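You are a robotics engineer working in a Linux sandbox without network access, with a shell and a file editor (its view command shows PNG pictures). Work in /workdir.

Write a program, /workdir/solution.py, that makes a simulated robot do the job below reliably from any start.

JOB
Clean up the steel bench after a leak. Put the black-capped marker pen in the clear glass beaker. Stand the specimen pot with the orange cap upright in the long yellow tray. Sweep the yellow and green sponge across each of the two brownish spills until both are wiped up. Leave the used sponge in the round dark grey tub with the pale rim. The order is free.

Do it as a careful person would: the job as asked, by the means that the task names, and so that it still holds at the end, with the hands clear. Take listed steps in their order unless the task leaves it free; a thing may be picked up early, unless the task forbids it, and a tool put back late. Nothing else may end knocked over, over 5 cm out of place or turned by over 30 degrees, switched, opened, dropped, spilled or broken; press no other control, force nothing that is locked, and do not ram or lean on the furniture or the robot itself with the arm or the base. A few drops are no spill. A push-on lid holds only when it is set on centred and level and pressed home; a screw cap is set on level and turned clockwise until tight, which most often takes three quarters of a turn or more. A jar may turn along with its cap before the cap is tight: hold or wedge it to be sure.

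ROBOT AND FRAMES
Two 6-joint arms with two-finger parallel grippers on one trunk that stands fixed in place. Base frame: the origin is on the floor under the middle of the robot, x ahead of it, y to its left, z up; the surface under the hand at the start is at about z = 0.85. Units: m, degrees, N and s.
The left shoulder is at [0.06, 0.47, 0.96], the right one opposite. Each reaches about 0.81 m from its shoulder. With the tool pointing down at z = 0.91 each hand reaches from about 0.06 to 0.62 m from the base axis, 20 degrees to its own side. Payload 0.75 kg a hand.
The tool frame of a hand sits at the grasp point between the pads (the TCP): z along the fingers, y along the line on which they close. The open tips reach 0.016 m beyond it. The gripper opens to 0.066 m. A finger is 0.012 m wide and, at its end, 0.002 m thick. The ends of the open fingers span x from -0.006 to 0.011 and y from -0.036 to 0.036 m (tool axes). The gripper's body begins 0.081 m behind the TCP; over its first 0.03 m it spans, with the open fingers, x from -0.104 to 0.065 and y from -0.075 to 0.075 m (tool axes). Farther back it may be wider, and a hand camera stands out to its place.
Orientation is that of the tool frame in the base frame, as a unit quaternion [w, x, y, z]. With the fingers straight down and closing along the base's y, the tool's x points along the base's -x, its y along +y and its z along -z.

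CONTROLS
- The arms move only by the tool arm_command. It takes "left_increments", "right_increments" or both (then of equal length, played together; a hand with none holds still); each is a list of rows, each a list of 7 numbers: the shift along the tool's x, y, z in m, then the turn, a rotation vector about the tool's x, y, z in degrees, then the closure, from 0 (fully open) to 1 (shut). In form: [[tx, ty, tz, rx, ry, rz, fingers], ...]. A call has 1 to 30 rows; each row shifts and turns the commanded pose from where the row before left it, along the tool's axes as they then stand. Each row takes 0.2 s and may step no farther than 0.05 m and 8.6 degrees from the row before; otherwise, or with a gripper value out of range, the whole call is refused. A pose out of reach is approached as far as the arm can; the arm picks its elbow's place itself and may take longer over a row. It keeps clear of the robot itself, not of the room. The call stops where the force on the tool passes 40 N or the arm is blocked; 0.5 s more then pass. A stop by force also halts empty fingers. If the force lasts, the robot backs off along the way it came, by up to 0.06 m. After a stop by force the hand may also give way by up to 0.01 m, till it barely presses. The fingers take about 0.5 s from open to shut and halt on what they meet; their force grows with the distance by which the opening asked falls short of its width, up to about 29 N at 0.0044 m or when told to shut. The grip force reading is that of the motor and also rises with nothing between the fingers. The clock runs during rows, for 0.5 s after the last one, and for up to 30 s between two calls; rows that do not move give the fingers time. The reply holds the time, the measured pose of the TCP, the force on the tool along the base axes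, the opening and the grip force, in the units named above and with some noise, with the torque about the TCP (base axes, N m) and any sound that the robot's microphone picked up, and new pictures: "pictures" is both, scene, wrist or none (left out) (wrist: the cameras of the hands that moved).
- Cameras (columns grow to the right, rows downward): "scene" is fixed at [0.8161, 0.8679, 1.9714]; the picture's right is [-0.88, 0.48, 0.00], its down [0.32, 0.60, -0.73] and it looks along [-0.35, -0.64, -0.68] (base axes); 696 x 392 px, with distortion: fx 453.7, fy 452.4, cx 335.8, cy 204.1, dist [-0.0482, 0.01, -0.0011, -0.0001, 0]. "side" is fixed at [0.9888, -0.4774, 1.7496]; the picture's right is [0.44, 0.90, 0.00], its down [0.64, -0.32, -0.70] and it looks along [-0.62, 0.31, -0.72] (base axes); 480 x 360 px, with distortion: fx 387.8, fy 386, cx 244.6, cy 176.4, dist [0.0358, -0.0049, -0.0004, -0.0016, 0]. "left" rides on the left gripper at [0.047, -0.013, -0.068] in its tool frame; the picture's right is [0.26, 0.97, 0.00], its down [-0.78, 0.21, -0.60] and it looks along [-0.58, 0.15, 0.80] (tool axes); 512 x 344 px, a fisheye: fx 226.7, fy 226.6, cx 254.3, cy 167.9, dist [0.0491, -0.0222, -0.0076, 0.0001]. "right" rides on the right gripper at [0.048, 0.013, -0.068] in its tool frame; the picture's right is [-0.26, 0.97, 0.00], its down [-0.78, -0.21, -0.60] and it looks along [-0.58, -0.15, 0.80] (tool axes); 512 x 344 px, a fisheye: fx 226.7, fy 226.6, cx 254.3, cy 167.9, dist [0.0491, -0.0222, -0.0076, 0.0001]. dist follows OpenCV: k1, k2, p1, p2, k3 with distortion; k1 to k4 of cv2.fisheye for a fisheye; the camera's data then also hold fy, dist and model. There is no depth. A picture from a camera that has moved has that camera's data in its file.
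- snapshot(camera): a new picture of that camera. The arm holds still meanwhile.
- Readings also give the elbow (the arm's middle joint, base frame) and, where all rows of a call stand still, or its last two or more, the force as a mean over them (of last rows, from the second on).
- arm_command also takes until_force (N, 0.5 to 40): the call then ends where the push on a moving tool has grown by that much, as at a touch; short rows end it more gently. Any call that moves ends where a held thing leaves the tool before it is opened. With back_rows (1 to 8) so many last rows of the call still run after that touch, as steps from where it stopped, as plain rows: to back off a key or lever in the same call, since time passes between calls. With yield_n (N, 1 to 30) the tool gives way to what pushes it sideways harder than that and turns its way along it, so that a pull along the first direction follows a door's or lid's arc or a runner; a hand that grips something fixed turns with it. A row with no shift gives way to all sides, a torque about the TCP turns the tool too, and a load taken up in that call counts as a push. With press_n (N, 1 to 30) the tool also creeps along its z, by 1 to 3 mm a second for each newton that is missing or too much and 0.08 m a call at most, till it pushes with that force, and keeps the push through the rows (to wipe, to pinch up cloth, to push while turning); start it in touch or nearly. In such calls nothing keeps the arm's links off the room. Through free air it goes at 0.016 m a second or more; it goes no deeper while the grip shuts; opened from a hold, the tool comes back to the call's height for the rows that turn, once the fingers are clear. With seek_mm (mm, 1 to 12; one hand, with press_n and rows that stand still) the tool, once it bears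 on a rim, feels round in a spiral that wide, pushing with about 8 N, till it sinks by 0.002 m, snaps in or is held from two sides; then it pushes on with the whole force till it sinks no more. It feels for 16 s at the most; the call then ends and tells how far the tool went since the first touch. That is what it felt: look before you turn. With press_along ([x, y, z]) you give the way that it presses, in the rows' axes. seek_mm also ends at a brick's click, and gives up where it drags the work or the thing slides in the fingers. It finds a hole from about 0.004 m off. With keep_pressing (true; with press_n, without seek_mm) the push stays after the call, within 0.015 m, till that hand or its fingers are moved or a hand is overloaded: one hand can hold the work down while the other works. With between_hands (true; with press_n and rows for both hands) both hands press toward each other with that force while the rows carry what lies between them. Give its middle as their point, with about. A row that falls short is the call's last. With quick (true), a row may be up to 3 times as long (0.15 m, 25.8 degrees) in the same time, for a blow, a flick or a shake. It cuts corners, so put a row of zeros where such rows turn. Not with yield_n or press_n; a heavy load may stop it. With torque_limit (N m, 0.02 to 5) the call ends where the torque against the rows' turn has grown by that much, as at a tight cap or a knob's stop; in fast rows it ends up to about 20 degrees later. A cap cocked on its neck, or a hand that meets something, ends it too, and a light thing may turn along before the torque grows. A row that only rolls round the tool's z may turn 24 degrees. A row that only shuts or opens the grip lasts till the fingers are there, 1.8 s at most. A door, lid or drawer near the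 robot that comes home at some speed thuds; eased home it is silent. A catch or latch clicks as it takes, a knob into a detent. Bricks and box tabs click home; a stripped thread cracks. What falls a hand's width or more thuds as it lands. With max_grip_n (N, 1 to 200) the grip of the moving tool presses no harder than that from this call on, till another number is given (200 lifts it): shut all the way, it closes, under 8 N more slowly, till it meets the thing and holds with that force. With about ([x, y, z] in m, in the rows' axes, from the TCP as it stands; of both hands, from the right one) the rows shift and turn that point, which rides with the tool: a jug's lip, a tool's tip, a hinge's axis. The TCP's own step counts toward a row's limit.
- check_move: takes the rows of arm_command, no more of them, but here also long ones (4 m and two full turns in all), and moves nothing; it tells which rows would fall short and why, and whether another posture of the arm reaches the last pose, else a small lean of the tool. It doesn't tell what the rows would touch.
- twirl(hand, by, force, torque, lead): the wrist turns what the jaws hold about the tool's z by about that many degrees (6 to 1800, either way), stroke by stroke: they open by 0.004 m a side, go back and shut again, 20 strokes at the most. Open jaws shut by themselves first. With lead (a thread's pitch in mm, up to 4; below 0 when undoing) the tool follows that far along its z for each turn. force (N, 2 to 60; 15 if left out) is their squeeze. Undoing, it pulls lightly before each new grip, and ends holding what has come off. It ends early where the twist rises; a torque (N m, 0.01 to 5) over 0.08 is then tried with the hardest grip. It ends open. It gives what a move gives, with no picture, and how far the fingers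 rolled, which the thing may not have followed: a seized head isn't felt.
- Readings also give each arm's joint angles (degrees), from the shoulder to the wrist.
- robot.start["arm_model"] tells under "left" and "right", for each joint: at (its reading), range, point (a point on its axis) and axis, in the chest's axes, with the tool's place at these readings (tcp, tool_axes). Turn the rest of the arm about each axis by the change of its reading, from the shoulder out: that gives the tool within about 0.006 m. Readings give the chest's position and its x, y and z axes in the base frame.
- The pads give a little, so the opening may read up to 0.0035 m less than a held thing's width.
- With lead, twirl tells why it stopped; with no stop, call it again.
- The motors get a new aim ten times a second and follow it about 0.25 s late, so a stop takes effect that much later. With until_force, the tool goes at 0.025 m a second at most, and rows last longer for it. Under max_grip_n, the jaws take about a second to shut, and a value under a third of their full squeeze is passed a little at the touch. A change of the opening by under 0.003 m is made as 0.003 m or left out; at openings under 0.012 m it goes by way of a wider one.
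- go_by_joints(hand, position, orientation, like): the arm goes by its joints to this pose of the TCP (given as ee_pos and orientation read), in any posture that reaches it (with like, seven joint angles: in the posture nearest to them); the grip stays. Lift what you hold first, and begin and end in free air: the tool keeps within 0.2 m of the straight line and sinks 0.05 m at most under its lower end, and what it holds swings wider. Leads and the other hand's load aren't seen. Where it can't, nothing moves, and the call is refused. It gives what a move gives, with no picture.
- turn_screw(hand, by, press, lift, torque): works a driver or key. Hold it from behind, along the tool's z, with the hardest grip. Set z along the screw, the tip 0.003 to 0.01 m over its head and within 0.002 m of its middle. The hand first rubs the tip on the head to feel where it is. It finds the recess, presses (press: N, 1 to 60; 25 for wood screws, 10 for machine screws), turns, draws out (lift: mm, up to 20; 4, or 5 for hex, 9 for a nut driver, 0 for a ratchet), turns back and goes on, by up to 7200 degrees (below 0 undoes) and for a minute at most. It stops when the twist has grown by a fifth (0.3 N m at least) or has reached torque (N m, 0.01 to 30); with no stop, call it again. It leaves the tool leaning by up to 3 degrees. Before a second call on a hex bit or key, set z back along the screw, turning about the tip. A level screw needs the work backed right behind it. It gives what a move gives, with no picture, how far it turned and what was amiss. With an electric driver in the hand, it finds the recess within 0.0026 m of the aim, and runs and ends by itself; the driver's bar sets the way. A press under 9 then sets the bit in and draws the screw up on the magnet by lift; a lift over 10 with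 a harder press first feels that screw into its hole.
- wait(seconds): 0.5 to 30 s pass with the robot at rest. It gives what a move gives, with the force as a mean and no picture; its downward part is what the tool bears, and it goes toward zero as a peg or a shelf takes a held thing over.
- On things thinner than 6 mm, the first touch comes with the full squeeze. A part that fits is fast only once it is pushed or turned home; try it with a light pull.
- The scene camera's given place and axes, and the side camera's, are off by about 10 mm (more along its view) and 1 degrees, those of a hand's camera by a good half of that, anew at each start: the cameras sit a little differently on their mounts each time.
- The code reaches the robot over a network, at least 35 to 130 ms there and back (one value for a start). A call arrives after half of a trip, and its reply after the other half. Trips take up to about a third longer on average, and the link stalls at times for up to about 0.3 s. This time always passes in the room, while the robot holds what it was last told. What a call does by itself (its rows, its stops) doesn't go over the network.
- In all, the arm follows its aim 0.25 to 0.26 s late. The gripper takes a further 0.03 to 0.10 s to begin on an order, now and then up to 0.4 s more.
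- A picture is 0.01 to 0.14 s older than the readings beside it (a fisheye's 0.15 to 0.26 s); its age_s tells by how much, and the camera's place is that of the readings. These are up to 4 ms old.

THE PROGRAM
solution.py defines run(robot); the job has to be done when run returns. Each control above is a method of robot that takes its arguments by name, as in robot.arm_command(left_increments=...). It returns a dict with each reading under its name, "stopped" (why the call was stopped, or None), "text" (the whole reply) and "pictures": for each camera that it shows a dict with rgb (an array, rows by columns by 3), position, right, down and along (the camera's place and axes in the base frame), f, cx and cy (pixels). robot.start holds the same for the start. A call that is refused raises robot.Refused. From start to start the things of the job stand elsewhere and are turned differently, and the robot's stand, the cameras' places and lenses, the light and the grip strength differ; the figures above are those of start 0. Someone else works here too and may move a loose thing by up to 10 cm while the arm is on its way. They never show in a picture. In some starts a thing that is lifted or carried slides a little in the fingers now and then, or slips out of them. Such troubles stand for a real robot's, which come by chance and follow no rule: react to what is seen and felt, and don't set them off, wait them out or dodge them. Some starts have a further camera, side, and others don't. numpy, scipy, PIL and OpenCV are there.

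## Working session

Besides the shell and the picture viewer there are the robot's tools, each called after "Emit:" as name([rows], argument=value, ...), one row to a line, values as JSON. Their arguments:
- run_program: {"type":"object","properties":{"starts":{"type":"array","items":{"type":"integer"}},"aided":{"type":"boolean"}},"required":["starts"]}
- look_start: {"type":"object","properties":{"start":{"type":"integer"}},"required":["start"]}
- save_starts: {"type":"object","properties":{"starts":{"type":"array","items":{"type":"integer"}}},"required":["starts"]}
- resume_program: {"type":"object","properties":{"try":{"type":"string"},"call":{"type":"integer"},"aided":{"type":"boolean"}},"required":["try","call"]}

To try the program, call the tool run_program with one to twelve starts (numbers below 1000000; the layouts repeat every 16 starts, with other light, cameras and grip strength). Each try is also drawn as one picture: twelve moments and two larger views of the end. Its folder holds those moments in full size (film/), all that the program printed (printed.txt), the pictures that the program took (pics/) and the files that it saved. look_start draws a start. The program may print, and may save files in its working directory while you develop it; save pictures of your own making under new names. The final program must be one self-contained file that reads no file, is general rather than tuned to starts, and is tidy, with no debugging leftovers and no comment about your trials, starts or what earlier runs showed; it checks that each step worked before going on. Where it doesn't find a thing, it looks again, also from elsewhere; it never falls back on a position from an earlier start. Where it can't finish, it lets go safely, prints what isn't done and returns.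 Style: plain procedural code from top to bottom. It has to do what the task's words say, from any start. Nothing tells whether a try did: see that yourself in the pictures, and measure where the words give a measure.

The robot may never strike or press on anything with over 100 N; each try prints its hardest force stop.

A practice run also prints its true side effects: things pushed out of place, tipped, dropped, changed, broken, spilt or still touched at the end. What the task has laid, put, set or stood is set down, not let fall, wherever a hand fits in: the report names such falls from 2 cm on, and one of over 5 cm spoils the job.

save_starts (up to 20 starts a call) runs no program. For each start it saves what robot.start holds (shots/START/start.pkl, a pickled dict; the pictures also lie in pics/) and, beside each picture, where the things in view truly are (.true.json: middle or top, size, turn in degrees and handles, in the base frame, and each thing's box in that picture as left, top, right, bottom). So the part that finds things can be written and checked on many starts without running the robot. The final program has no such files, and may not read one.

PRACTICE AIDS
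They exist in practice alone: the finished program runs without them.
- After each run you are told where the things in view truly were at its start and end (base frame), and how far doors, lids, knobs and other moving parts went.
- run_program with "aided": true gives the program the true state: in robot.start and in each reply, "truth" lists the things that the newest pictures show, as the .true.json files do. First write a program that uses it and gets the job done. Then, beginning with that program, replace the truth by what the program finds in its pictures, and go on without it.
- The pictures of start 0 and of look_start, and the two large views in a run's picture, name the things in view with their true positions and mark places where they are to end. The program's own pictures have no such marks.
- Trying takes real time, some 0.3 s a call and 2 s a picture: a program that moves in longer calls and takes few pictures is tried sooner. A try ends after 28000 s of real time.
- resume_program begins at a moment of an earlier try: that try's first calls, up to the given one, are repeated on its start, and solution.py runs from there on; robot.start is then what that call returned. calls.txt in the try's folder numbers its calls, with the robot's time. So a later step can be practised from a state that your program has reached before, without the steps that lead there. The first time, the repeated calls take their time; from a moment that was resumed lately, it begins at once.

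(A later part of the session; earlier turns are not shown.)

```bash
cd /workdir; cat src/60_find.py src/70_track.py src/75_spill.py
```

```text
# ---------------------------------------------------------------- finding the things

def ring(radius, zs=(0.0,), count=40):
    a = np.linspace(0, 2 * np.pi, count, endpoint=False)
    return np.vstack([np.column_stack([radius * np.cos(a), radius * np.sin(a), np.full(count, z)]) for z in zs])


def rounded_box(length, width, zs, radius):
    corners = grid([radius - length / 2, length / 2 - radius], [radius - width / 2, width / 2 - radius], [0.0])
    return np.vstack([ring(radius, zs, 16) + corner for corner in corners])


def rod(radius, xs):
    return ring(radius, xs, 20)[:, [2, 0, 1]]


# Each thing's own frame has its origin at this height when it rests on the bench, and x along its length.
HEIGHT = {'sponge': 0.882, 'pot': 0.9145, 'pen': 0.859, 'beaker': 0.945, 'tray': 0.886, 'tub': 0.99, 'rack': 0.9}
SPONGE_PAD = rounded_box(0.095, 0.065, (-0.007, 0.0), 0.007)
SPONGE = rounded_box(0.095, 0.065, (-0.032, 0.0), 0.007)
POT_CAP = ring(0.021, (-0.0065, 0.0065))
POT_BODY = ring(0.017, (-0.0645, -0.0065), 16)
PEN = rod(0.009, (-0.0675, 0.0675))
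BEAKER_RIM = ring(0.0345)
TRAY = grid([-0.117, 0.117], [-0.0275, 0.0275], [-0.036, 0.0])
TUB_RIM, TUB_MOUTH = ring(0.106), ring(0.076)
RACK = grid([-0.074, 0.074], [-0.037, 0.037], [-0.05, 0.0])


def ramp(value, low, high):
    return np.clip((value - low) / (high - low), 0, 1)


def colour_score(pic, colour):
    """From 0 to 1: how much each pixel looks like this colour."""
    if colour not in pic:
        hue, saturation, value = cv2.split(cv2.cvtColor(pic['rgb'], cv2.COLOR_RGB2HSV))
        red, green, blue = cv2.split(pic['rgb'])
        if colour == 'green':
            score = ramp(np.minimum(green - red, 1.5 * (green - blue)) / (green + 20), 0.04, 0.26)
        elif colour == 'orange':
            score = ramp(saturation, 0.12, 0.48) * ramp(np.abs(wrap(hue - 22)), 22, 15) * ramp(value, 70, 130)
        elif colour == 'yellow':
            score = ramp(saturation, 0.25, 0.7) * ramp(np.abs(hue - 46), 18, 11) * ramp(value, 25, 50)
        elif colour == 'blue':
            score = ramp(saturation, 0.25, 0.6) * ramp(np.abs(hue - 217), 20, 12)
        elif colour == 'tan':
            score = ramp(saturation, 0.06, 0.3) * ramp(np.abs(hue - 36), 32, 22) * ramp(value, 80, 120)
        elif colour == 'dark':
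            score = np.log(150 / (value + 15))
        else:
            around = cv2.morphologyEx(value, cv2.MORPH_CLOSE, np.ones((9, 9), np.uint8))
            score = ramp(1 - value / (around + 5), 0.04, 0.4) * ramp(value, 20, 50)
        pic[colour] = score.astype(np.float32)
    return pic[colour]


CELL = 0.002
MAP_XY = np.stack(np.meshgrid(np.arange(0.1, 0.8, CELL), np.arange(-0.85, 0.85, CELL)), -1)
OFFSETS = CELL * np.stack(np.meshgrid(np.arange(-24, 25), np.arange(-24, 25)), -1)


def top_view(pic, score, height):
    """The score laid onto the level plane at this height, and where that plane is in view."""
    if height not in pic:
        points = np.dstack([MAP_XY, np.full(MAP_XY.shape[:2], height)])
        pixels = project(pic, points)
        steep = pic['at'][2] - height > 0.3 * np.linalg.norm(MAP_XY - pic['at'][:2], axis=-1)
        pic[height] = pixels, steep & (sample(pic['hidden'].astype(np.float32), pixels, 1) == 0)
    pixels, in_view = pic[height]
    return sample(score, pixels) * in_view, in_view


def in_work_area(points):
    """Within the arms' reach, and in front of the row of equipment in which the tube rack stands."""
    back = world['rack']['centre'][0] - 0.02 if 'rack' in world else 0.74
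    nearest = np.min([np.linalg.norm(points[..., :2] - SHOULDER[h][:2], axis=-1) for h in HANDS], 0)
    return (points[..., 0] < back) & (nearest < 0.78)


def patches(mask, smallest, largest):
    """Connected patches of a top view with an area (m2) in this range: their points, middle and long direction."""
    count, labels, stats, _ = cv2.connectedComponentsWithStats(mask.astype(np.uint8))
    found = []
    for i in sorted(range(1, count), key=lambda i: -stats[i, 4]):
        if smallest < stats[i, 4] * CELL ** 2 < largest:
            points = MAP_XY[labels == i]
            middle, size, angle = cv2.minAreaRect(points.astype(np.float32))
            found.append({'points': points, 'middle': np.array(middle), 'yaw': angle + 90 * (size[1] > size[0])})
    return found[:8]


def peaks(match, count):
    """The cells of a top view's highest peaks within the work area."""
    match, found = match * in_work_area(MAP_XY), []
    while len(found) < count and match.max() > 0.02:
        found.append(np.unravel_index(match.argmax(), match.shape))
        match[np.linalg.norm(MAP_XY - MAP_XY[found[-1]], axis=-1) < 0.025] = 0
    return found


def mean_over(view, window):
    """A top view averaged over a window, which is given on OFFSETS."""
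    return cv2.filter2D(view, -1, np.float32(window) / window.sum())


def mean_over_ring(view, inner, outer):
    radius = np.linalg.norm(OFFSETS, axis=-1)
    return mean_over(view, (radius >= inner) & (radius < outer))


def fit_resting(pic, name, score, outline, middle, yaw, **options):
    """Fit a thing that rests on the bench. Height and tilt give a little, since the camera's pose is not exact."""
    centre = np.array([middle[0], middle[1], HEIGHT[name]])
    give = 0.004 + 0.03 * np.linalg.norm((centre - pic['at'])[:2]) if pic['hand'] else 0.002
    tilt = 1.5 if pic['hand'] else 0.3
    fit = fit_outline(pic, score, outline, centre, turn(2, yaw), [0.04, 0.04, give, tilt, tilt, 25], **options)
    fit['yaw'] = bearing(fit['axes'][:, 0])
    if abs(fit['centre'][2] - centre[2]) > 0.016 + 3 * give or fit['axes'][2, 2] < np.cos(np.radians(11)):
        fit['support'] = 0.0
    return fit


def mean_inside(pic, image, fit, points):
    """Mean of an image over points of a fitted thing, as far as they are in view."""
    pixels = project(pic, fit['centre'] + points @ fit['axes'].T)[None]
    in_view = sample(pic['hidden'].astype(np.float32), pixels, 1) == 0
    return sample(image, pixels)[in_view].mean() if in_view.any() else np.nan


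def last_place(name):
    return [(world[name]['centre'], world[name]['yaw'])] if name in world else []


def coloured_candidates(pic, name, colour, body, areas):
    """Fits of a one-coloured body, begun at each patch of its colour and at the place where it last was."""
    score = colour_score(pic, colour)
    view = top_view(pic, score, HEIGHT[name] + body[:, 2].mean())[0]
    mask = cv2.morphologyEx(np.uint8(view > 0.55), cv2.MORPH_CLOSE, np.ones((3, 3), np.uint8))
    seeds = [(p['middle'], p['yaw']) for p in patches(mask, *areas)] + last_place(name)
    if name == 'pot':
        seeds += [(MAP_XY[cell], 0) for cell in peaks(mean_over_ring(view, 0, 0.019) - 0.7 * mean_over_ring(view, 0.027, 0.035), 3)]
    spans = (25, 14, 8, 4, 2) if pic['hand'] else (6, 4, 2)
    fits = [fit_resting(pic, name, score, outline_of(body), middle, yaw, reaches=spans) for middle, yaw in seeds]
    inner = body.mean(0) + 0.6 * (body - body.mean(0))
    return [f for f in fits if mean_inside(pic, score, f, inner) > 0.5]


def pen_outline(eye):
    """Points and tangents round the pen's black cap and black plug, where the white barrel doesn't hide them."""
    facing = unit(eye * [0, 1, 1])
    length, side = np.array([1.0, 0, 0]), np.cross([1.0, 0, 0], facing)
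    points, tangents = [], []
    for inner, outer, radius, count in ((0.02, 0.0675, 0.009, 14), (-0.0605, -0.0675, 0.008, 2)):
        way = np.sign(outer)
        beyond = way * (eye[0] - outer) > 0
        for s in (-1, 1):
            points += [x * length + s * radius * side for x in np.linspace(inner, outer, count + 2)[1:-1]]
            tangents += [s * length] * count
        for x, r, flip, sense in ((inner, 0.009, 1, way), (outer, 0.008, -1 if beyond else 1, -way)):
            for a in np.linspace(-1.1, 1.1, 7):
                points.append(x * length + r * (flip * np.cos(a) * facing + np.sin(a) * side))
                tangents.append(sense * (np.cos(a) * side - flip * np.sin(a) * facing))
    return np.array(points), -np.array(tangents)


def looks_like_pen(pic, fit):
    light = pic['rgb'].min(-1)
    cap, barrel = (mean_inside(pic, light, fit, grid(np.linspace(a, b, 8), [-0.005, 0.0, 0.005], [0.004]))
                   for a, b in ((0.03, 0.06), (-0.05, 0.005)))
    return barrel > 110 and cap < 0.65 * barrel


def pen_match(view, yaw):
    """At each place: how far a bar is darker than both its flanks and than a light bar in line with it."""
    bar = mean_over(view, (np.abs(OFFSETS @ turn(2, yaw)[:2, :2]) < [0.017, 0.006]).all(-1))

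    def at(x, y):
        return np.roll(bar, tuple(np.int32(np.round(turn(2, yaw)[:2, :2] @ [-x, -y] / CELL))), (1, 0))

    cap, barrel = at(0.042, 0), np.maximum(at(-0.003, 0), at(-0.04, 0))
    match = np.minimum(cap - np.maximum(at(0.042, -0.02), at(0.042, 0.02)), 0.5 * (cap - barrel))
    return match + np.minimum(np.minimum(at(-0.02, -0.02), at(-0.02, 0.02)) - barrel, 0.4)


def pen_candidates(pic):
    """The pen is a black cap in line with a white barrel and a black plug."""
    dark = colour_score(pic, 'dark')
    view = top_view(pic, dark, HEIGHT['pen'])[0]
    match = np.array([pen_match(view, yaw) for yaw in range(0, 360, 10)])
    seeds = [(MAP_XY[cell], 10 * match[:, cell[0], cell[1]].argmax()) for cell in peaks(match.max(0), 20)]
    seeds = [(middle, yaw) for middle, yaw in seeds
             if looks_like_pen(pic, {'centre': np.r_[middle, HEIGHT['pen']], 'axes': turn(2, yaw)})][:4] + last_place('pen')
    spans = (14, 9, 6, 3, 2) if pic['hand'] else (4, 3, 2)
    fits = [fit_resting(pic, 'pen', dark, pen_outline, middle, yaw, reaches=spans, contrast=0.18) for middle, yaw in seeds]
    return [f for f in fits if looks_like_pen(pic, f)]


def beaker_candidates(pic):
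    """Of the glass only the rim shows well: a thin dark ring with the plain bench behind it."""
    line = colour_score(pic, 'line')
    view = top_view(pic, line, HEIGHT['beaker'])[0]
    match = 2 * mean_over_ring(view, 0.0325, 0.0365) - mean_over_ring(view, 0.023, 0.029) - mean_over_ring(view, 0.04, 0.046)
    seeds = [(MAP_XY[cell], 0) for cell in peaks(match, 4)] + last_place('beaker')
    fits = [fit_resting(pic, 'beaker', line, outline_of(BEAKER_RIM), middle, 0, reaches=(7, 4, 2), line=True)
            for middle, _ in seeds]
    return [f for f in fits if mean_inside(pic, line, f, np.vstack([ring(0.028), ring(0.041)]))
            < 0.35 * mean_inside(pic, line, f, BEAKER_RIM)]


def tub_candidates(pic):
    """The tub is a wide dark mouth inside a pale ring."""
    dark = np.float32(ramp(pic['rgb'].max(-1), 150, 70))
    mask = cv2.morphologyEx(np.uint8(top_view(pic, dark, HEIGHT['tub'])[0] > 0.5), cv2.MORPH_OPEN, np.ones((7, 7), np.uint8))
    seeds = [(p['middle'], 0) for p in patches(mask, 0.005, 0.025)] + last_place('tub')
    spans = (40, 20, 10, 5, 3) if pic['hand'] else (8, 4, 2)
    fits = [fit_resting(pic, 'tub', dark, outline_of(TUB_MOUTH), middle, 0, reaches=spans) for middle, _ in seeds]
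    return [f for f in fits if mean_inside(pic, dark, f, ring(0.092)) < 0.3 and mean_inside(pic, dark, f, ring(0.06)) > 0.7]


def candidates(pic, name):
    if name == 'sponge':
        return coloured_candidates(pic, name, 'green', SPONGE_PAD, (0.0015, 0.012))
    if name == 'pot':
        return coloured_candidates(pic, name, 'orange', POT_CAP, (0.0006, 0.006))
    if name == 'tray':
        return coloured_candidates(pic, name, 'yellow', TRAY, (0.006, 0.05))
    if name == 'rack':
        return coloured_candidates(pic, name, 'blue', RACK, (0.005, 0.035))
    return {'pen': pen_candidates, 'beaker': beaker_candidates, 'tub': tub_candidates}[name](pic)
# ---------------------------------------------------------------- keeping track of the things

SURE = {'rack': 0.6, 'tub': 0.7, 'tray': 0.7, 'beaker': 0.78, 'pot': 0.9, 'sponge': 0.85, 'pen': 0.8}
SYMMETRY = {'rack': 180, 'tray': 180, 'sponge': 180, 'pen': 360}


def apart(a, b):
    return np.linalg.norm((a['centre'] - b['centre'])[:2])


def turned(name, a, b):
    """Degrees by which a thing is turned from one sighting to another."""
    return wrap(b['yaw'] - a['yaw'], SYMMETRY[name]) if name in SYMMETRY else 0.0


def doubt(pic, point):
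    """About how far off a picture places this point."""
    return 0.003 + (0.06 * np.sum((point - pic['at']) ** 2) / (pic['at'][2] - BENCH) if pic['hand'] else 0.022)


def sighting(pic, name):
    """The best fit that convinces on its own, or a fair one that lies where the thing was. Else None."""
    old, good = world.get(name), []
    for fit in candidates(pic, name):
        fit['expected'] = old is not None and apart(fit, old) < 0.04 and abs(turned(name, old, fit)) < 20
        if fit['expected']:
            convincing = fit['support'] > SURE[name] - 0.2 and fit['in_view'] > (0.15 if name == 'tray' else 0.3)
        else:
            convincing = fit['support'] > SURE[name] and fit['in_view'] > 0.8
        if convincing and (name == 'rack' or in_work_area(fit['centre'])):
            good.append(fit)
    if not good:
        return None
    fit = max(good, key=lambda f: f['support'] * np.sqrt(f['in_view']))
    fit['yaw'] = old['yaw'] + turned(name, old, fit) if old else fit['yaw'] * (name in SYMMETRY)
    fit['doubt'] = doubt(pic, fit['centre']) / fit['in_view']
    return fit


def agree(name, pics):
    """Place a thing where most of the pictures put it."""
    world.pop(name, None)
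    fits = [fit for fit in (sighting(pic, name) for pic in pics) if fit]
    groups = [[g for g in fits if apart(f, g) < 0.045 and abs(turned(name, f, g)) < 20] for f in fits]
    if groups:
        group = max(groups, key=lambda group: sum(f['support'] ** 4 / f['doubt'] for f in group))
        weights = [f['doubt'] ** -2 for f in group]
        centre = np.average([f['centre'] for f in group], 0, weights)
        yaw = group[0]['yaw'] + np.average([turned(name, group[0], f) for f in group], 0, weights)
        world[name] = {'centre': np.r_[centre[:2], HEIGHT[name]], 'yaw': yaw, 'doubt': sum(weights) ** -0.5}


def update(pic, target=None):
    """Take in what a picture shows. Returns the sighting of the target, which always counts."""
    seen = None
    for name in [n for n in SURE if n in world and not world[n].get('away')]:
        old = world[name]
        old['doubt'] *= 1.1
        if name == target or pic['hand'] is None or np.linalg.norm(old['centre'] - pic['at']) < 0.42:
            fit = sighting(pic, name)
            if fit and name == target:
                world[name] = seen = fit
            elif fit and (fit['doubt'] < old['doubt'] if fit['expected'] else name != 'rack' and apart(fit, old) < 0.14):
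                world[name] = dict(old, centre=np.r_[fit['centre'][:2], HEIGHT[name]], yaw=fit['yaw'], doubt=fit['doubt'])
    return seen


def obstacles(ignore=()):
    """What stands on the bench, as blocks."""
    sizes = {'tub': (0.99, 0.108, (0, 0)), 'tray': (0.892, 0, (0.122, 0.028)), 'beaker': (0.945, 0.038, (0, 0)),
             'pot': (0.925, 0.021, (0, 0)), 'sponge': (0.882, 0, (0.048, 0.033)), 'pen': (0.868, 0.009, (0.06, 0))}
    if world.get('beaker', {}).get('filled'):
        sizes['beaker'] = (0.985, 0.065, (0, 0))
    blocks = [block(world[name]['centre'], *size, world[name]['yaw']) for name, size in sizes.items()
              if name in world and name not in ignore and not world[name].get('away')]
    if 'rack' in world:
        x, y = world['rack']['centre'][:2]
        blocks += [block([x, y], 0.957, 0, (0.028, 0.065)), block([x + 0.46, y], 0.9, 0, (0.5, 1.5)),
                   block([x + 0.56, y], 1.0, 0, (0.5, 1.5)), block([x + 0.48, y - 1.08], 1.2, 0, (0.5, 0.5))]
    return blocks
# ---------------------------------------------------------------- finding the spills

def stains(pic, level, smallest):
    """Brownish patches on the bare bench."""
    score = colour_score(pic, 'tan').copy()
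    for name, radius, top in (('pot', 0.035, 0.925), ('sponge', 0.068, 0.885), ('tub', 0.12, 0.995)):
        if name in world and not world[name].get('away'):
            score[covered(pic, np.r_[world[name]['centre'][:2], 0] + ring(radius, (BENCH - 0.02, top), 12))] = 0
    view, in_view = top_view(pic, score, BENCH)
    mask = (view > level) & in_work_area(MAP_XY + [0.04, 0])
    if 'tray' in world:
        mask &= footprint_gap(MAP_XY, block(world['tray']['centre'], 0, 0, (0.122, 0.028), world['tray']['yaw'])) > 0.05
    found = patches(cv2.morphologyEx(np.uint8(mask), cv2.MORPH_CLOSE, np.ones((5, 5), np.uint8)), smallest, 0.01)
    unseen = MAP_XY[cv2.morphologyEx(np.uint8(in_view), cv2.MORPH_GRADIENT, np.ones((3, 3), np.uint8)) > 0]
    for patch in found:
        patch['whole'] = np.linalg.norm(unseen[:, None] - patch['points'][::7], axis=-1).min(initial=1) > 0.006
        patch['doubt'] = doubt(pic, np.r_[patch['middle'], BENCH])
    return found


def find_spills(pics):
    """The two brownish patches on which the pictures agree best, each as the points that it covers."""
    found = [patch for pic in pics for patch in stains(pic, 0.45, 0.0008)]
    spills = []
    while found and len(spills) < 2:
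        groups = [[q for q in found if np.linalg.norm(q['middle'] - p['middle']) < 0.05] for p in found]
        group = max(groups, key=lambda group: sum(len(p['points']) for p in group))
        weights = [(len(p['points']) / p['doubt']) ** 2 * (1 if p['whole'] else 0.1) for p in group]
        middle = np.average([p['middle'] for p in group], 0, weights)
        best = group[np.argmax(weights)]
        spills.append(best['points'] + middle - best['middle'])
        found = [p for p in found if np.linalg.norm(p['middle'] - middle) > 0.07]
    return spills
```

```bash
cd /workdir; cat src/80_act.py
```

```text
# ---------------------------------------------------------------- going and looking

PARK = {'left': (np.array([0.32, 0.47, 1.14]), tool_axes(0, 0)), 'right': (np.array([0.32, -0.47, 1.14]), tool_axes(0, 0))}
SURVEY = {'right': ((0.3, -0.35, 10, 0), (0.3, -0.14, 20, 0), (0.38, -0.2, 15, 10)),    # x, y, heading, lean
          'left': ((0.3, 0.13, -20, 0), (0.39, 0.19, -15, 10), (0.37, 0.32, -10, 0), (0.44, 0.44, 0, 0), (0.29, 0.45, 0, 0))}


def load_points(held):
    return None if held is None else held['centre'] + GRIP[held['name']]['shape'] @ held['axes'].T


def way_to(hand, pose):
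    return route(hand, tcp(hand), pose, obstacles(), opening(hand), load_points(rig[hand]['held']))


def go(hand, pose):
    """Go round the obstacles to a pose, with the other arm out of the way."""
    other = HANDS[hand == 'left']
    if pose is not PARK[hand] and np.linalg.norm(tcp(other)[0] - PARK[other][0]) > 0.03:
        go(other, PARK[other])
    poses, room = way_to(hand, pose)
    if room < 0:
        raise Trouble('no clear way for the %s hand' % hand)
    move(hand, poses)


def go_to_best(hand, options):
    """Go to the cheapest of the options (cost, pose, details) to which there is a way. Returns its details."""
    for cost, pose, details in sorted(options, key=lambda option: option[0])[:12]:
        if cost < np.inf and way_to(hand, pose)[1] > 0.003:
            go(hand, pose)
            return details
    raise Trouble('no room for the %s hand to work in' % hand)


def look_at(hand, points, distance=0.17, unlike=None):
    """Take a picture from where the points are best in view, and not from a place near to unlike."""
    middle, options = points.mean(0), []
    blocks, load = obstacles(), load_points(rig[hand]['held'])
    for heading in bearing(middle - SHOULDER[hand]) + np.arange(-90, 91, 30):
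        for lean in (-12, 0, 15, 30):
            for aside in (0.0, -0.1, 0.1) if rig[hand]['held'] else (0.0,):
                axes = tool_axes(heading, lean)
                pose = middle - axes @ [0, aside, distance], axes
                cost = strain(hand, [pose], blocks, opening(hand), load) + abs(lean) / 15
                cost += 20 * (1 - share_in_view(hand, pose, points)) + np.linalg.norm(axes - tcp(hand)[1]) / 2
                if unlike is not None:
                    cost += 60 * max(0.13 - np.linalg.norm(pose[0] - unlike), 0)
                options.append((cost, pose, None))
    go_to_best(hand, options)
    return look(hand)


def sweep(hand):
    """Pictures of the hand's half of the bench; the first ones also serve to measure how its camera sits."""
    pics, plain = [], [read_picture(rig['robot'].start['pictures'][hand])]
    for x, y, heading, lean in SURVEY[hand]:
        go(hand, (np.array([x, y, 1.13]), tool_axes(heading, lean)))
        plain.append(snapshot(hand))
        if not rig[hand]['measured'] and len(plain) > 2:
            rig[hand]['measured'] = measure_mount(hand, plain) > 0.8
        pics.append((plain[-1], rig['reply']))
    now = rig['reply']
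    for pic, rig['reply'] in pics:
        attach_to_hand(pic, hand)
    rig['reply'] = now
    return [pic for pic, _ in pics]


def fixed_pictures():
    return [look(camera) for camera in rig['robot'].start['pictures'] if camera not in HANDS]


def survey(names):
    """Look over the whole bench and place these things anew. Returns the pictures."""
    pics = sweep('right') + sweep('left') + fixed_pictures()
    for name in names:
        agree(name, pics)
    return pics


def nearest_hand(point):
    return min(HANDS, key=lambda hand: np.linalg.norm(point[:2] - SHOULDER[hand][:2]))


def find_again(name):
    """Look for a thing round the place where it last was, then all over the bench."""
    if name in world:
        point = np.r_[world.pop(name)['centre'][:2], BENCH]
        hand = nearest_hand(point)
        pics = [look_at(hand, point + ring(0.09, count=12), 0.24)]
        pics.append(look_at(hand, point + ring(0.09, count=12), 0.24, tcp(hand)[0]))
        agree(name, pics + fixed_pictures())
    if name not in world:
        survey([name])
    if name not in world:
        raise Trouble('the %s is nowhere to be seen' % name)


def home_in(hand, name, path_for):
    """From the first pose of a path to its second, which follow the thing as the hand's camera sees it."""
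    for step in range(6):
        before = world[name]
        pic = look(hand)
        if rig[hand]['held']:
            measure_load(hand, pic)
        if not update(pic, name):
            world[name]['lost'] = True
            raise Trouble('the %s is not where it was' % name)
        if apart(before, world[name]) > 0.045 or (step and apart(before, world[name]) > 0.025):
            raise Trouble('the %s has been moved' % name)
        path = path_for(world[name])
        off = path[1][0] - tcp(hand)[0]
        if step and np.linalg.norm(off[:2]) < 0.004 and abs(off[2]) < 0.01:
            return path
        reach(hand, path[1])
    raise Trouble('the hand does not come to rest over the %s' % name)


# ---------------------------------------------------------------- taking hold

# For each thing: the opening on the way in and when shut, the squeeze, the opening read in a hold, its outer points.
GRIP = {'pot': {'open': OPEN, 'shut': 0.0, 'force': 18, 'reads': (0.028, 0.047),
                'shape': np.vstack([ring(0.021, (0.0065, -0.0065), 12), ring(0.017, (-0.035, -0.0645), 12)])},
        'pen': {'open': 0.046, 'shut': 0.0, 'force': 22, 'reads': (0.011, 0.025),
                'shape': ring(0.009, np.linspace(-0.0675, 0.0675, 7), 6)[:, [2, 0, 1]]},
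        'sponge': {'open': OPEN, 'shut': 0.038, 'force': 200, 'reads': (0.03, 0.05),
                   'shape': grid(np.linspace(-0.0475, 0.0475, 5), [-0.0325, 0, 0.0325], [-0.032, 0])}}


def grasps(name):
    """Ways to take a thing: the heading from its own, the lean, how far ahead of its middle, and a cost."""
    if name == 'pot':
        return [{'turn': t, 'lean': lean, 'shift': 0.0, 'cost': abs(lean - 15) / 15}
                for t in range(0, 360, 15) for lean in (5, 15, 25, 35, 45)]
    if name == 'pen':
        return [{'turn': t, 'lean': lean, 'shift': shift, 'cost': abs(lean - 25) / 15 + t / 180}
                for t in (0, 180) for lean in (-15, 0, 10, 20, 30) for shift in (-0.05, -0.02, 0.02)]
    return [{'turn': t, 'lean': lean, 'shift': 0.0, 'side': side, 'cost': abs(lean - 20) / 15}
            for t in (0, 180) for lean in (0, 10, 20, 28, 36) for side in (-1, 1)]


def grasp_path(name, thing, grasp):
    """Two poses to look from, and the poses from there to the hold.

    The sponge is as wide as the open fingers. So the hand rolls aside, puts one finger down beside it, nudges it
    with that finger and only then rolls level, which brings the other finger down clear of its edge.
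    """
    heading = thing['yaw'] + grasp['turn']
    axes = tool_axes(heading, grasp['lean'])
    point = thing['centre'] + grasp['shift'] * along(heading)
    if name != 'sponge':
        hold = point - axes @ [0.002, 0, 0.002 if name == 'pot' else 0.009], axes
        return [shifted(hold, back=0.1), shifted(hold, back=0.042 if name == 'pot' else 0.03), hold]
    side, path = grasp['side'], []
    point = point + 0.008 * np.tan(np.radians(grasp['lean'])) * along(heading)
    for gap, depth, roll in ((0.007, -0.008, 14), (0.007, 0.008, 14), (-0.004, 0.008, 14), (-0.005, 0.008, 7),
                             (-0.007, 0.008, 0), (-0.007, 0.022, 0)):
        rolled = Rotation.from_rotvec(np.radians(-side * roll) * along(heading)).as_matrix() @ axes
        tip = point + side * (0.0325 + gap) * along(heading + 90) - depth * UP
        path.append((tip - rolled @ [0.003, side * 0.034, TIP], rolled))
    return [shifted(path[-1], back=0.11)] + path


def hold_of(name, thing, pose):
    """A thing's pose in the axes of a tool that has shut on it."""
    heading = heading_and_lean(pose[1])[0]
    yaw = heading + (180 * round(wrap(thing['yaw'] - heading) / 180) if name == 'pen' else 0)
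    return {'name': name, 'centre': (thing['centre'] - pose[0]) @ pose[1] * [1, 0, 1], 'axes': pose[1].T @ turn(2, yaw)}


def pose_with(held, centre, heading, lean):
    """The tool's pose that puts the middle of its load there."""
    axes = tool_axes(heading, lean)
    return centre - axes @ held['centre'], axes


def lean_for(up):
    """The lean at which this direction in the tool's axes points up."""
    return np.degrees(np.arctan2(-up[0], -up[2]))


def measure_load(hand, pic):
    """A pen can turn and slide in the fingers: fit it anew."""
    held, (place, axes) = rig[hand]['held'], tcp(hand)
    if held['name'] != 'pen':
        return
    local = dict(rig[hand]['view'], hidden=pic['fingers'])
    pivot, fits = np.array([0.002, 0, 0.01]), []
    for pitch in (0, -8, 8, -18, 18, -30, 30):
        centre = pivot + turn(1, pitch) @ (held['centre'] - pivot)
        fits.append(fit_outline(local, colour_score(pic, 'dark'), pen_outline, centre, turn(1, pitch) @ held['axes'],
                                [0.006, 0.002, 0.006, 2, 6, 2], (12, 7, 4, 2), 0.18))
    fit = max(fits, key=lambda f: f['support'] * f['in_view'])
    if fit['support'] > 0.6 and fit['in_view'] > 0.4:
        held.update(centre=fit['centre'], axes=fit['axes'])


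def pick(hand, name, options):
    """Take a thing with the best of these grasps (cost, grasp) and lift it."""
    set_fingers(hand, GRIP[name]['open'])
    grasp = go_to_best(hand, [(cost, grasp_path(name, world[name], g)[0], g) for cost, g in options])
    path = home_in(hand, name, lambda thing: grasp_path(name, thing, grasp))
    if clearance(hand, path[2:], obstacles([name]), opening(hand)) < 0:
        raise Trouble('no room for the fingers at the %s' % name)
    if name == 'pen':
        move_through(hand, [shifted(path[2], up=0.008)])
        lower(hand, shifted(path[2], up=-0.014))
        move(hand, [shifted(tcp(hand), up=0.001)])
    elif name == 'pot':
        reach(hand, path[2])
    else:
        for corners in (path[2:3], path[3:4], path[4:6], path[6:]):
            move_through(hand, corners)
        fit = update(look(hand), name)
        if not fit or fit['support'] < 0.7 or abs((fit['centre'] - tcp(hand)[0]) @ tcp(hand)[1][:, 1]) > 0.006:
            raise Trouble('a finger caught on the sponge')
    set_fingers(hand, GRIP[name]['shut'], GRIP[name]['force'])
    rig[hand]['held'] = hold_of(name, world[name], tcp(hand))
    world[name]['away'] = True
    if not grips(hand):
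        raise Trouble('the fingers missed the %s' % name)
    move_through(hand, [shifted(tcp(hand), up=0.045)])
    measure_load(hand, look(hand))


def let_go(hand):
    """Open the fingers, and note the thing where they held it."""
    held, (place, axes) = rig[hand]['held'], tcp(hand)
    rig[hand]['held'] = None
    set_fingers(hand, OPEN)
    world[held['name']] = {'centre': place + axes @ held['centre'], 'doubt': 0.01,
                           'yaw': bearing((axes @ held['axes'])[:, 0]) * (held['name'] in SYMMETRY)}


def set_down(hand, pose):
    """Lower the load until it rests at about this pose."""
    move_through(hand, [shifted(pose, up=0.016)])
    if not lower(hand, shifted(pose, up=-0.025)):
        raise Trouble('nothing bears the %s' % rig[hand]['held']['name'])


def put_on_bench(hand, spot):
    """Lay or stand the load at a spot, and draw the hand away."""
    held = rig[hand]['held']
    go_to_best(hand, [(cost, shifted(pose, up=0.045), None) for cost, pose in bench_poses(hand, held, spot)])
    set_down(hand, shifted(tcp(hand), up=-0.045))
    move(hand, [tcp(hand)])
    let_go(hand)
    move_through(hand, [shifted(tcp(hand), back=0.04), shifted(tcp(hand), back=0.08, up=0.02)])


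def bench_poses(hand, held, spot):
    """Poses, with their cost, that rest a load at a spot."""
    name, lean = held['name'], lean_for(held['axes'][:, 2])
    if name == 'pot':
        headings = bearing(spot['centre'] - SHOULDER[hand]) + np.arange(-150, 151, 30)
    else:
        ahead = bearing((tool_axes(0, lean) @ held['axes'])[:, 0])
        headings = spot['yaw'] - ahead + np.arange(0, 360, SYMMETRY[name])
    poses = [pose_with(held, spot['centre'], heading, lean) for heading in headings]
    blocks = obstacles([name])
    return [(strain(hand, [pose, shifted(pose, back=0.08, up=0.02)], blocks, OPEN, load_points(held)), pose) for pose in poses]


def rated_grasps(hand, name, thing, use):
    """The grasps that are possible, cheapest first, with the cost of what is then done with that hold."""
    blocks, rated = obstacles([name]), []
    for grasp in grasps(name):
        path = grasp_path(name, thing, grasp)
        cost = grasp['cost'] + strain(hand, path[:3] + path[-1:], blocks, GRIP[name]['open'])
        if cost < np.inf:
            rated.append((cost + use(hand, hold_of(name, thing, path[-1])), grasp))
    return sorted([option for option in rated if option[0] < np.inf], key=lambda option: option[0])


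def remembered(use):
    """The same cost function, worked out once for each kind of hold."""
    known = {}

    def cost(hand, held):
        key = hand, tuple(np.round(held['centre'], 3) + 0), tuple(np.round(held['axes'][:, 0], 2) + 0)
        if key not in known:
            known[key] = use(hand, held)
        return known[key]
    return cost


def free_spots(name, hand):
    """Clear places on the bench that lie handy for this hand and near to the thing."""
    back = world['rack']['centre'][0] - 0.11
    points = grid(np.arange(world['front'], max(back, world['front'] + 0.01), 0.03), np.arange(-0.3, 0.5, 0.03), [HEIGHT[name]])
    gaps = np.min([footprint_gap(points, b) for b in obstacles([name])]
                  + [np.linalg.norm(points[:, None, :2] - spill[::9], axis=-1).min(1) + 0.02 for spill in world['spills']], 0)
    reaches = [np.linalg.norm((points - SHOULDER[h])[:, :2], axis=1) for h in (hand, nearest_hand(world[name]['centre']))]
    costs = np.maximum(0.12 - gaps, 0) + sum(np.maximum(r - 0.52, 0) + np.maximum(0.3 - r, 0) for r in reaches)
    costs += 0.1 * np.linalg.norm(points - world[name]['centre'], axis=1)
    turns = (0,) if name == 'pot' else (0, -35, 35, 90)
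    return [{'centre': points[i], 'yaw': (bearing(points[i] - SHOULDER[hand]) + t) * (name != 'pot')}
            for i in np.argsort(costs)[:10] if gaps[i] > 0.07 for t in turns]


def fetch(hand, name, use):
    """Take a thing in a hold that suits its use. If it lies badly for that, either hand first moves it."""
    use = remembered(use)
    for _ in range(3):
        if name not in world or world[name].get('lost'):
            find_again(name)
        direct = rated_grasps(hand, name, world[name], use)
        least, relay = direct[0][0] - 6 if direct else np.inf, None
        for spot in free_spots(name, hand) if least > 2 else []:
            after = rated_grasps(hand, name, spot, use)
            for carrier in HANDS if after and after[0][0] < least else []:
                first = rated_grasps(carrier, name, world[name],
                                     remembered(lambda h, held: min(cost for cost, _ in bench_poses(h, held, spot))))
                if first and first[0][0] + after[0][0] < least:
                    least, relay = first[0][0] + after[0][0], (carrier, first, spot)
        if relay is None:
            break
        pick(relay[0], name, relay[1])
        put_on_bench(relay[0], relay[2])
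    if not direct:
        raise Trouble('no way to take the %s' % name)
    pick(hand, name, direct)
```

```bash
cd /workdir; cat src/90_job.py debug.py build.sh ev.py mt.py t1.py
```

```text
# ---------------------------------------------------------------- the pot into the tray

def tray_path(held, tray, option):
    """Two poses to look from, and the pose at which the pot stands in the tray."""
    centre = tray['centre'] + option['shift'] * along(tray['yaw']) + (HEIGHT['pot'] + 0.004 - HEIGHT['tray']) * UP
    rest = pose_with(held, centre, tray['yaw'] + option['turn'], lean_for(held['axes'][:, 2]))
    return [shifted(rest, up=0.04, back=0.06), shifted(rest, up=0.044), rest]


def tray_options(hand, held):
    blocks, options = obstacles(['pot', 'tray']), []
    for shift in (-0.07, -0.035, 0.0, 0.035, 0.07):
        for t in range(0, 360, 20):
            option = {'shift': shift, 'turn': t}
            path = tray_path(held, world['tray'], option)
            cost = strain(hand, path, blocks, OPEN, load_points(held)) + 20 * abs(shift) + abs(wrap(t, 180)) / 25
            options.append((cost, path[0], option))
    return options


def stand_pot_in_tray():
    hand = nearest_hand(world['tray']['centre'])
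    if not rig[hand]['held']:
        fetch(hand, 'pot', lambda h, held: min(option[0] for option in tray_options(h, held)))
    held = rig[hand]['held']
    option = go_to_best(hand, tray_options(hand, held))
    path = home_in(hand, 'tray', lambda tray: tray_path(held, tray, option))
    if lower(hand, shifted(path[2], up=0.018)):
        raise Trouble('the pot met the rim of the tray')
    set_down(hand, path[2])
    move(hand, [tcp(hand)])
    let_go(hand)
    move_through(hand, [shifted(tcp(hand), back=0.09)])
    pic = look(hand)
    pot = update(pic, 'pot')
    if not pot:
        world['pot']['lost'] = True
        raise Trouble('the pot is not standing in the tray')


# ---------------------------------------------------------------- the pen into the beaker

def beaker_path(held, beaker, option):
    """Two poses to look from, then the pen's low end just inside the beaker, then on its floor."""
    down = held['axes'][:, 0] * np.sign(held['axes'][:, 0] @ (held['centre'] - [0, 0, 0.01]))
    end = dict(held, centre=held['centre'] + 0.0675 * down)
    lean = lean_for(-down) + option['tilt']
    foot = 0.044 * np.tan(np.radians(option['tilt'])) * along(option['heading']) - 0.087 * UP
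    return [pose_with(end, beaker['centre'] + offset, option['heading'], lean)
            for offset in (0.045 * UP, 0.018 * UP, -0.016 * UP, foot)]


def beaker_options(hand, held):
    blocks, options = obstacles(['pen', 'beaker']), []
    if np.linalg.norm(held['centre']) < 0.035:
        return [(np.inf, None, None)]
    for heading in range(0, 360, 15):
        for tilt in (0, 8, 16):
            option = {'heading': heading, 'tilt': tilt}
            path = beaker_path(held, world['beaker'], option)
            cost = strain(hand, path + [shifted(path[-1], back=0.07)], blocks) + abs(tilt - 8) / 8
            options.append((cost, path[0], option))
    return options


def put_pen_in_beaker():
    hand = nearest_hand(world['beaker']['centre'])
    if not rig[hand]['held']:
        fetch(hand, 'pen', lambda h, held: min(option[0] for option in beaker_options(h, held)))
    held = rig[hand]['held']
    option = go_to_best(hand, beaker_options(hand, held))
    path = home_in(hand, 'beaker', lambda beaker: beaker_path(held, beaker, option))
    if lower(hand, path[2]):
        raise Trouble('the pen met the rim of the beaker')
    set_down(hand, path[3])
    move(hand, [tcp(hand)])
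    look(hand)
    let_go(hand)
    world['pen']['away'] = True
    move_through(hand, [shifted(tcp(hand), back=0.07), shifted(tcp(hand), back=0.07, up=0.07)])
    world['beaker']['filled'] = True
    look(hand)


# ---------------------------------------------------------------- wiping

def strokes(hand, held, spill):
    """Arcs round the shoulder, side by side, that cover a spill and keep clear of the things. Also their cost."""
    offsets = spill - SHOULDER[hand][:2]
    radii, bearings = np.linalg.norm(offsets, axis=1), bearing(offsets.T)
    lean, blocks, load = lean_for(held['axes'][:, 2]), obstacles(['sponge']), load_points(held)
    half = max(np.ptp(radii) / 2 - 0.02, 0.008)
    arcs, total = [], 0.0
    for radius in (radii.min() + radii.max()) / 2 + np.linspace(-half, half, 2 + int(half / 0.035)):
        angles = np.arange(bearings.min() - 1.5 / radius, bearings.max() + 2 / radius, 0.5 / radius)
        poses = [pose_with(held, np.r_[SHOULDER[hand][:2] + radius * along(a)[:2], HEIGHT['sponge']], a, lean) for a in angles]
        clear = [pose for pose in poses if clearance(hand, [pose], blocks, GRIP['sponge']['shut'], load) > 0.012]
        if len(clear) > 1:
            arcs.append(clear)
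            total += strain(hand, clear[:1], []) + 10 * (1 - len(clear) / len(poses))
        else:
            total += 30
    return arcs, total


def wipe(hand, spill):
    """Press the sponge lightly on the bench and sweep it to and fro along each arc."""
    for arc in strokes(hand, rig[hand]['held'], spill)[0]:
        go(hand, shifted(arc[0], up=0.03))
        set_down(hand, arc[0])
        depth = tcp(hand)[0][2] - arc[0][0][2] - 0.004
        there = [shifted(pose, up=depth) for pose in arc[1:-1:2] + arc[-1:]]
        back = there[-2::-1] + [shifted(arc[0], up=depth)]
        move(hand, 2 * (there + back), pressing=True)
        move_through(hand, [shifted(arc[0], up=depth + 0.035)])


def remains(hand, spill):
    """What two pictures from different sides still show of a spill, as points, or None."""
    points = np.column_stack([spill, np.full(len(spill), BENCH)])[::5]
    pics = [look_at(hand, points, 0.15)]
    pics.append(look_at(hand, points, 0.15, tcp(hand)[0]))
    left = [p['points'] for pic in pics for p in stains(pic, 0.3, 0.00002)
            if np.linalg.norm(spill - p['middle'], axis=1).min() < 0.03]
    return np.vstack(left) if left else None


def take_sponge(hand, use):
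    """Have the sponge in this hand, in a hold that suits the use."""
    for holder in HANDS:
        held = rig[holder]['held']
        if held and (holder != hand or use(hand, held) > 25):
            use_cost = remembered(use)
            rated = [(min(cost for cost, _ in bench_poses(holder, held, spot))
                      + min([cost for cost, _ in rated_grasps(hand, 'sponge', spot, use_cost)], default=np.inf), spot)
                     for spot in free_spots('sponge', hand)]
            if not rated:
                raise Trouble('no free place to hand the sponge over')
            put_on_bench(holder, min(rated, key=lambda option: option[0])[1])
    if not rig[hand]['held']:
        fetch(hand, 'sponge', use)


def wipe_spills():
    """Each spill is wiped by the nearer arm, the left one first, until the pictures show nothing of it."""
    world['spills'].sort(key=lambda spill: -spill[:, 1].mean())
    while world['spills']:
        spill = world['spills'][0]
        hand = nearest_hand(spill.mean(0))
        mine = [s for s in world['spills'] if nearest_hand(s.mean(0)) == hand]
        take_sponge(hand, lambda h, held: sum(strokes(h, held, s)[1] for s in mine))
        left = spill
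        for _ in range(4):
            wipe(hand, left)
            left = remains(hand, spill)
            if left is None:
                break
        else:
            raise Trouble('some of a spill is still there')
        world['spills'].pop(0)


# ---------------------------------------------------------------- the sponge into the tub

def tub_path(held, tub, heading):
    """Two poses to look from, then the lowest pose in the tub's mouth at which the hand still clears its rim."""
    axes = tool_axes(heading, 0)
    return [(tub['centre'] + up * UP, axes) for up in (0.13, 0.08, -0.066)]


def tub_options(hand, held):
    blocks, options = obstacles(['sponge', 'tub']), []
    for heading in range(0, 360, 15):
        path = tub_path(held, world['tub'], heading)
        cost = strain(hand, path, blocks) + abs(wrap(heading - bearing(path[0][0] - SHOULDER[hand]))) / 90
        options.append((cost, path[0], heading))
    return options


def leave_sponge_in_tub():
    hand = nearest_hand(world['tub']['centre'])
    take_sponge(hand, lambda h, held: 0.0)
    held = rig[hand]['held']
    heading = go_to_best(hand, tub_options(hand, held))
    path = home_in(hand, 'tub', lambda tub: tub_path(held, tub, heading))
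    move_through(hand, [shifted(path[2], up=0.02)])
    lower(hand, path[2])
    let_go(hand)
    world['sponge']['away'] = True
    look(hand)
    move_through(hand, [path[1]])
    look(hand)


# ---------------------------------------------------------------- the job

def back_off():
    """After trouble: open a hand that has lost its load, and lift both hands clear."""
    for hand in HANDS:
        if rig[hand]['held'] and not grips(hand):
            name = rig[hand]['held']['name']
            let_go(hand)
            world[name]['lost'] = True
        place, axes = tcp(hand)
        if place[2] < 1.05:
            polar = to_polar(hand, (place, axes))
            low = within_reach(hand, polar + [0, 0, 0.05, 0, 0])
            high = within_reach(hand, polar + [0, 0, max(0.1, 1.03 - place[2]), 0, 0])
            follow(hand, swing(hand, [polar, low, high]))


def attempt(step, tries=6):
    for _ in range(tries):
        try:
            step()
            return True
        except Trouble as trouble:
            print('Trying again:', trouble)
            back_off()
    return False


def look_round():
    pics = survey(SURE)
    world['spills'] = find_spills(pics)
    world['front'] = min(world[name]['centre'][0] for name in ('pot', 'sponge', 'tray') if name in world) + 0.02


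def run(robot):
    rig.update(robot=robot, reply=robot.start)
    world.clear()
    for hand in HANDS:
        rig[hand] = {'lag': np.array([0, -0.3, -0.2, 0, -0.4, 0]), 'closure': 0.0, 'held': None,
                     'mount': (np.zeros(3), np.eye(3)), 'measured': False}
    for step in (look_round, stand_pot_in_tray, put_pen_in_beaker, wipe_spills, leave_sponge_in_tub):
        if not attempt(step):
            print('Not done:', step.__name__)
            break
    for hand in HANDS:
        go(hand, PARK[hand])
import pickle, time, traceback, copy
np.set_printoptions(linewidth=200, suppress=True, precision=4)
_log = open('log.txt', 'w'); _pics = []; _T = {}
def _p(*a):
    print('%6.1f' % rig['reply']['time_s'], *a, file=_log, flush=True)
def _r(x): return np.round(np.asarray(x, float), 4).tolist()
def _wrap(name, before=None, after=None):
    f = globals()[name]
    def g(*a, **k):
        if before: before(*a, **k)
        t = time.process_time(); r = f(*a, **k)
        if after: after(r, time.process_time() - t, *a, **k)
        return r
    g.__name__ = name; globals()[name] = g
def _pose(p): return '%s hl %s' % (_r(p[0]), np.round(heading_and_lean(p[1])).tolist())
def _thing(t): return t and '%s yaw %.0f sup %.2f view %.2f' % (_r(t['centre']), t['yaw'], t.get('support', 0), t.get('in_view', 0))
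_snap = snapshot
def snapshot(camera):
    rig['reply'] = rig['robot'].wait(seconds=0.5)
    r = rig['robot'].snapshot(camera=camera)
    for t in r.get('truth', []): _T[t['name']] = t
    raw = r['pictures'][camera]
    _pics.append(dict(camera=camera, raw={k: v for k, v in raw.items() if k != 'rgb'}, png=cv2.imencode('.png', raw['rgb'])[1], reply={k: v for k, v in rig['reply'].items() if k != 'pictures'},
                      world=copy.deepcopy(world), arms={h: copy.deepcopy({k: v for k, v in rig[h].items() if k != 'view'}) for h in HANDS}, truth=dict(_T)))
    _p('  pic', len(_pics) - 1, camera)
    return read_picture(raw)
_wrap('agree', after=lambda r, t, n, pics: _p('agree', n, _thing(world.get(n)), '%.1fs' % t))
_wrap('find_spills', after=lambda r, t, pics: _p('spills', [(_r(s.mean(0)), len(s) * 4) for s in r]))
_wrap('update', after=lambda r, t, pic, target=None: _p('  update', target, _thing(r), 'tcp', pic['hand'] and _pose(tcp(pic['hand']))))
_wrap('go', before=lambda h, p: _p('go', h, _pose(p)))
_wrap('route', after=lambda r, t, *a: (r[1] < 0.012 or t > 2) and _p('  route room %.3f n %d %.1fs' % (r[1], len(r[0]), t)))
_wrap('go_to_best', after=lambda r, t, h, o: _p('  chose', r, 'cost %.1f' % min(x[0] for x in o)))
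_wrap('lower', after=lambda r, t, h, p: _p('  lower', r, 'at', _r(tcp(h)[0]), 'goal', _r(p[0]), 'F', rig['reply'][h + '_contact_force']))
_wrap('command', after=lambda r, t, h, rows, **k: r and _p('  STOP', h, r, 'w', opening(h), rig['reply'][h + '_grasp_force']))
_wrap('set_fingers', after=lambda r, t, h, *a: _p('  fingers', h, a, opening(h), rig['reply'][h + '_grasp_force']))
_wrap('measure_load', after=lambda r, t, h, pic: _p('  load', _r(rig[h]['held']['centre']), _r(rig[h]['held']['axes'][:, 0]), 'w', opening(h), rig['reply'][h + '_grasp_force']))
_wrap('pick', before=lambda h, n, o: _p('PICK', h, n, _thing(world[n]), '%.1f' % o[0][0]))
_wrap('put_on_bench', before=lambda h, s: _p('PUT', h, _thing(s)))
_wrap('wipe', before=lambda h, s: _p('WIPE', h, _r(s.mean(0)), len(s) * 4))
_wrap('remains', after=lambda r, t, h, s: _p('  remains', r is not None and (_r(r.mean(0)), len(r) * 4)))
_wrap('find_again', before=lambda n: _p('FIND', n))
_wrap('back_off', before=lambda: _p('TROUBLE', traceback.format_exc().strip().splitlines()[-1]))
_wrap('attempt', before=lambda s, *a: _p('STEP', s.__name__), after=lambda r, t, s, *a: _p('END', s.__name__, r, 'cpu %.0f' % t))
_run = run
def run(robot):
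    try: _run(robot)
    finally: pickle.dump(_pics, open('pics.pkl', 'wb'))
#!/bin/bash
cd /workdir; python3 - "$@" <<'P'
import glob,sys
parts=[open(f).read().strip('\n') for f in sorted(glob.glob('src/*.py'))]
open('lib.py','w').write('\n\n\n'.join(parts)+'\n')
open('solution.py','w').write('\n\n\n'.join(parts+[open(f).read().strip('\n') for f in sys.argv[1:]])+'\n')
P
import pickle,glob,numpy as np,cv2,sys,time
import lib as S
from mt import montage
np.set_printoptions(linewidth=200,suppress=True,precision=3)
NAMES={'sponge':'sponge','pot':'specimen pot','pen':'marker pen','beaker':'lab beaker','tray':'drip tray','tub':'waste tub'}
def truth_xy(T,n):
    if n=='rack': return np.array(T['specimen pot']['centre'][:2])+[0.28,0.30]
    t=T[NAMES[n]]; return np.array((t.get('centre') or t['top'])[:2])
def load(f,verbose=False):
    st,log,T=pickle.load(open(f,'rb')); out=[]
    for h in S.HANDS:
        S.rig[h]={'mount':(np.zeros(3),np.eye(3)),'held':None}
        rs=[r for r in log if r['hand']==h][:2]; S.rig['reply']=rs[-1]
        sup=S.measure_mount(h,[S.read_picture(st['pictures'][h])]+[S.read_picture(r['pictures'][h]) for r in rs])
        if verbose: print(f,h,'mount',sup,S.rig[h]['mount'][0]*1e3,np.degrees(S.Rotation.from_matrix(S.rig[h]['mount'][1]).as_rotvec()))
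    T=dict(T)
    for i,r in enumerate(log):
        h=r['hand']; S.rig['reply']=r; p=S.read_picture(r['pictures'][h])
        if h in S.HANDS: S.attach_to_hand(p,h); p['tcp']=S.tcp(h)
        Ti=dict(T)
        for t in r['truth']:
            if t['name'] in('marker pen','sponge','lab beaker'): Ti[t['name']]=t
        p['tag']=f"{f.split('/')[1][4:]} {i} {r['tag']}"; p['T']=Ti; out.append(p)
    return out
BODY={'sponge':[S.SPONGE_PAD],'pot':[S.POT_CAP],'beaker':[S.BEAKER_RIM],'tray':[S.TRAY],'tub':[S.TUB_MOUTH],'rack':[S.RACK]}
def draw(p,fits,scale=1):
    im=p['rgb'][:,:,::-1].clip(0,255).astype(np.uint8).copy()
    im=cv2.resize(im,None,fx=scale,fy=scale,interpolation=cv2.INTER_CUBIC)
    for c in cv2.findContours(cv2.resize(p['hidden'].astype(np.uint8),None,fx=scale,fy=scale),cv2.RETR_LIST,cv2.CHAIN_APPROX_NONE)[0]: cv2.drawContours(im,[c],0,(255,255,0),1)
    for n,f in fits:
        pts,_=(S.pen_outline if n=='pen' else S.outline_of(*BODY[n]))((p['at']-f['centre'])@f['axes']); u=(S.project(p,f['centre']+pts@f['axes'].T)+.5)*scale-.5
        for a in u: cv2.circle(im,tuple(a.round().astype(int)),0,(255,0,255),-1 if scale<1.4 else 2)
        cv2.putText(im,f"{n[:3]}{f['support']:.2f}",tuple(u.mean(0).astype(int)),0,0.4,(0,0,255),1)
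    cv2.putText(im,p.get('tag',''),(3,14),0,0.5,(0,0,255),2)
    return im
FILES=sorted(glob.glob('runs/00[45]_*/log.pkl'))
import sys,cv2,numpy as np,os
def montage(ims,out,cols=3,scale=1):
    H=max(i.shape[0] for i in ims);W=max(i.shape[1] for i in ims)
    ims=[cv2.copyMakeBorder(i,0,H-i.shape[0],0,W-i.shape[1],0) for i in ims]
    ims+=[np.zeros_like(ims[0])]*((-len(ims))%cols)
    m=np.vstack([np.hstack(ims[i:i+cols]) for i in range(0,len(ims),cols)])
    if scale!=1: m=cv2.resize(m,None,fx=scale,fy=scale,interpolation=cv2.INTER_AREA if scale<1 else cv2.INTER_CUBIC)
    cv2.imwrite(out,m)
if __name__=='__main__':
    ims=[]
    for f in sys.argv[4:]:
        im=cv2.imread(f); cv2.putText(im,os.path.basename(f)[:-4],(3,14),0,0.5,(0,0,255),2); ims.append(im)
    montage(ims,sys.argv[1],int(sys.argv[2]),float(sys.argv[3]))
from ev import *
R=pickle.load(open('v/ev2.pkl','rb'))
want=[a.split(':') for a in sys.argv[2:]]; names=sys.argv[1].split(',')
ims=[]
cache={}
for s,k in want:
    k=int(k); f=[x for x in FILES if x.split('/')[1].endswith('start'+s)][0]
    if f not in cache: cache[f]=load(f)
    p=cache[f][k]
    fits=[(r['name'],x) for r in R if r['f']==f and r['k']==k for x in r['fits'] if x['support']>0.5 and r['name'] in names]
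    ims.append(draw(p,fits,1))
montage(ims,'v/a.png',3,1)
```

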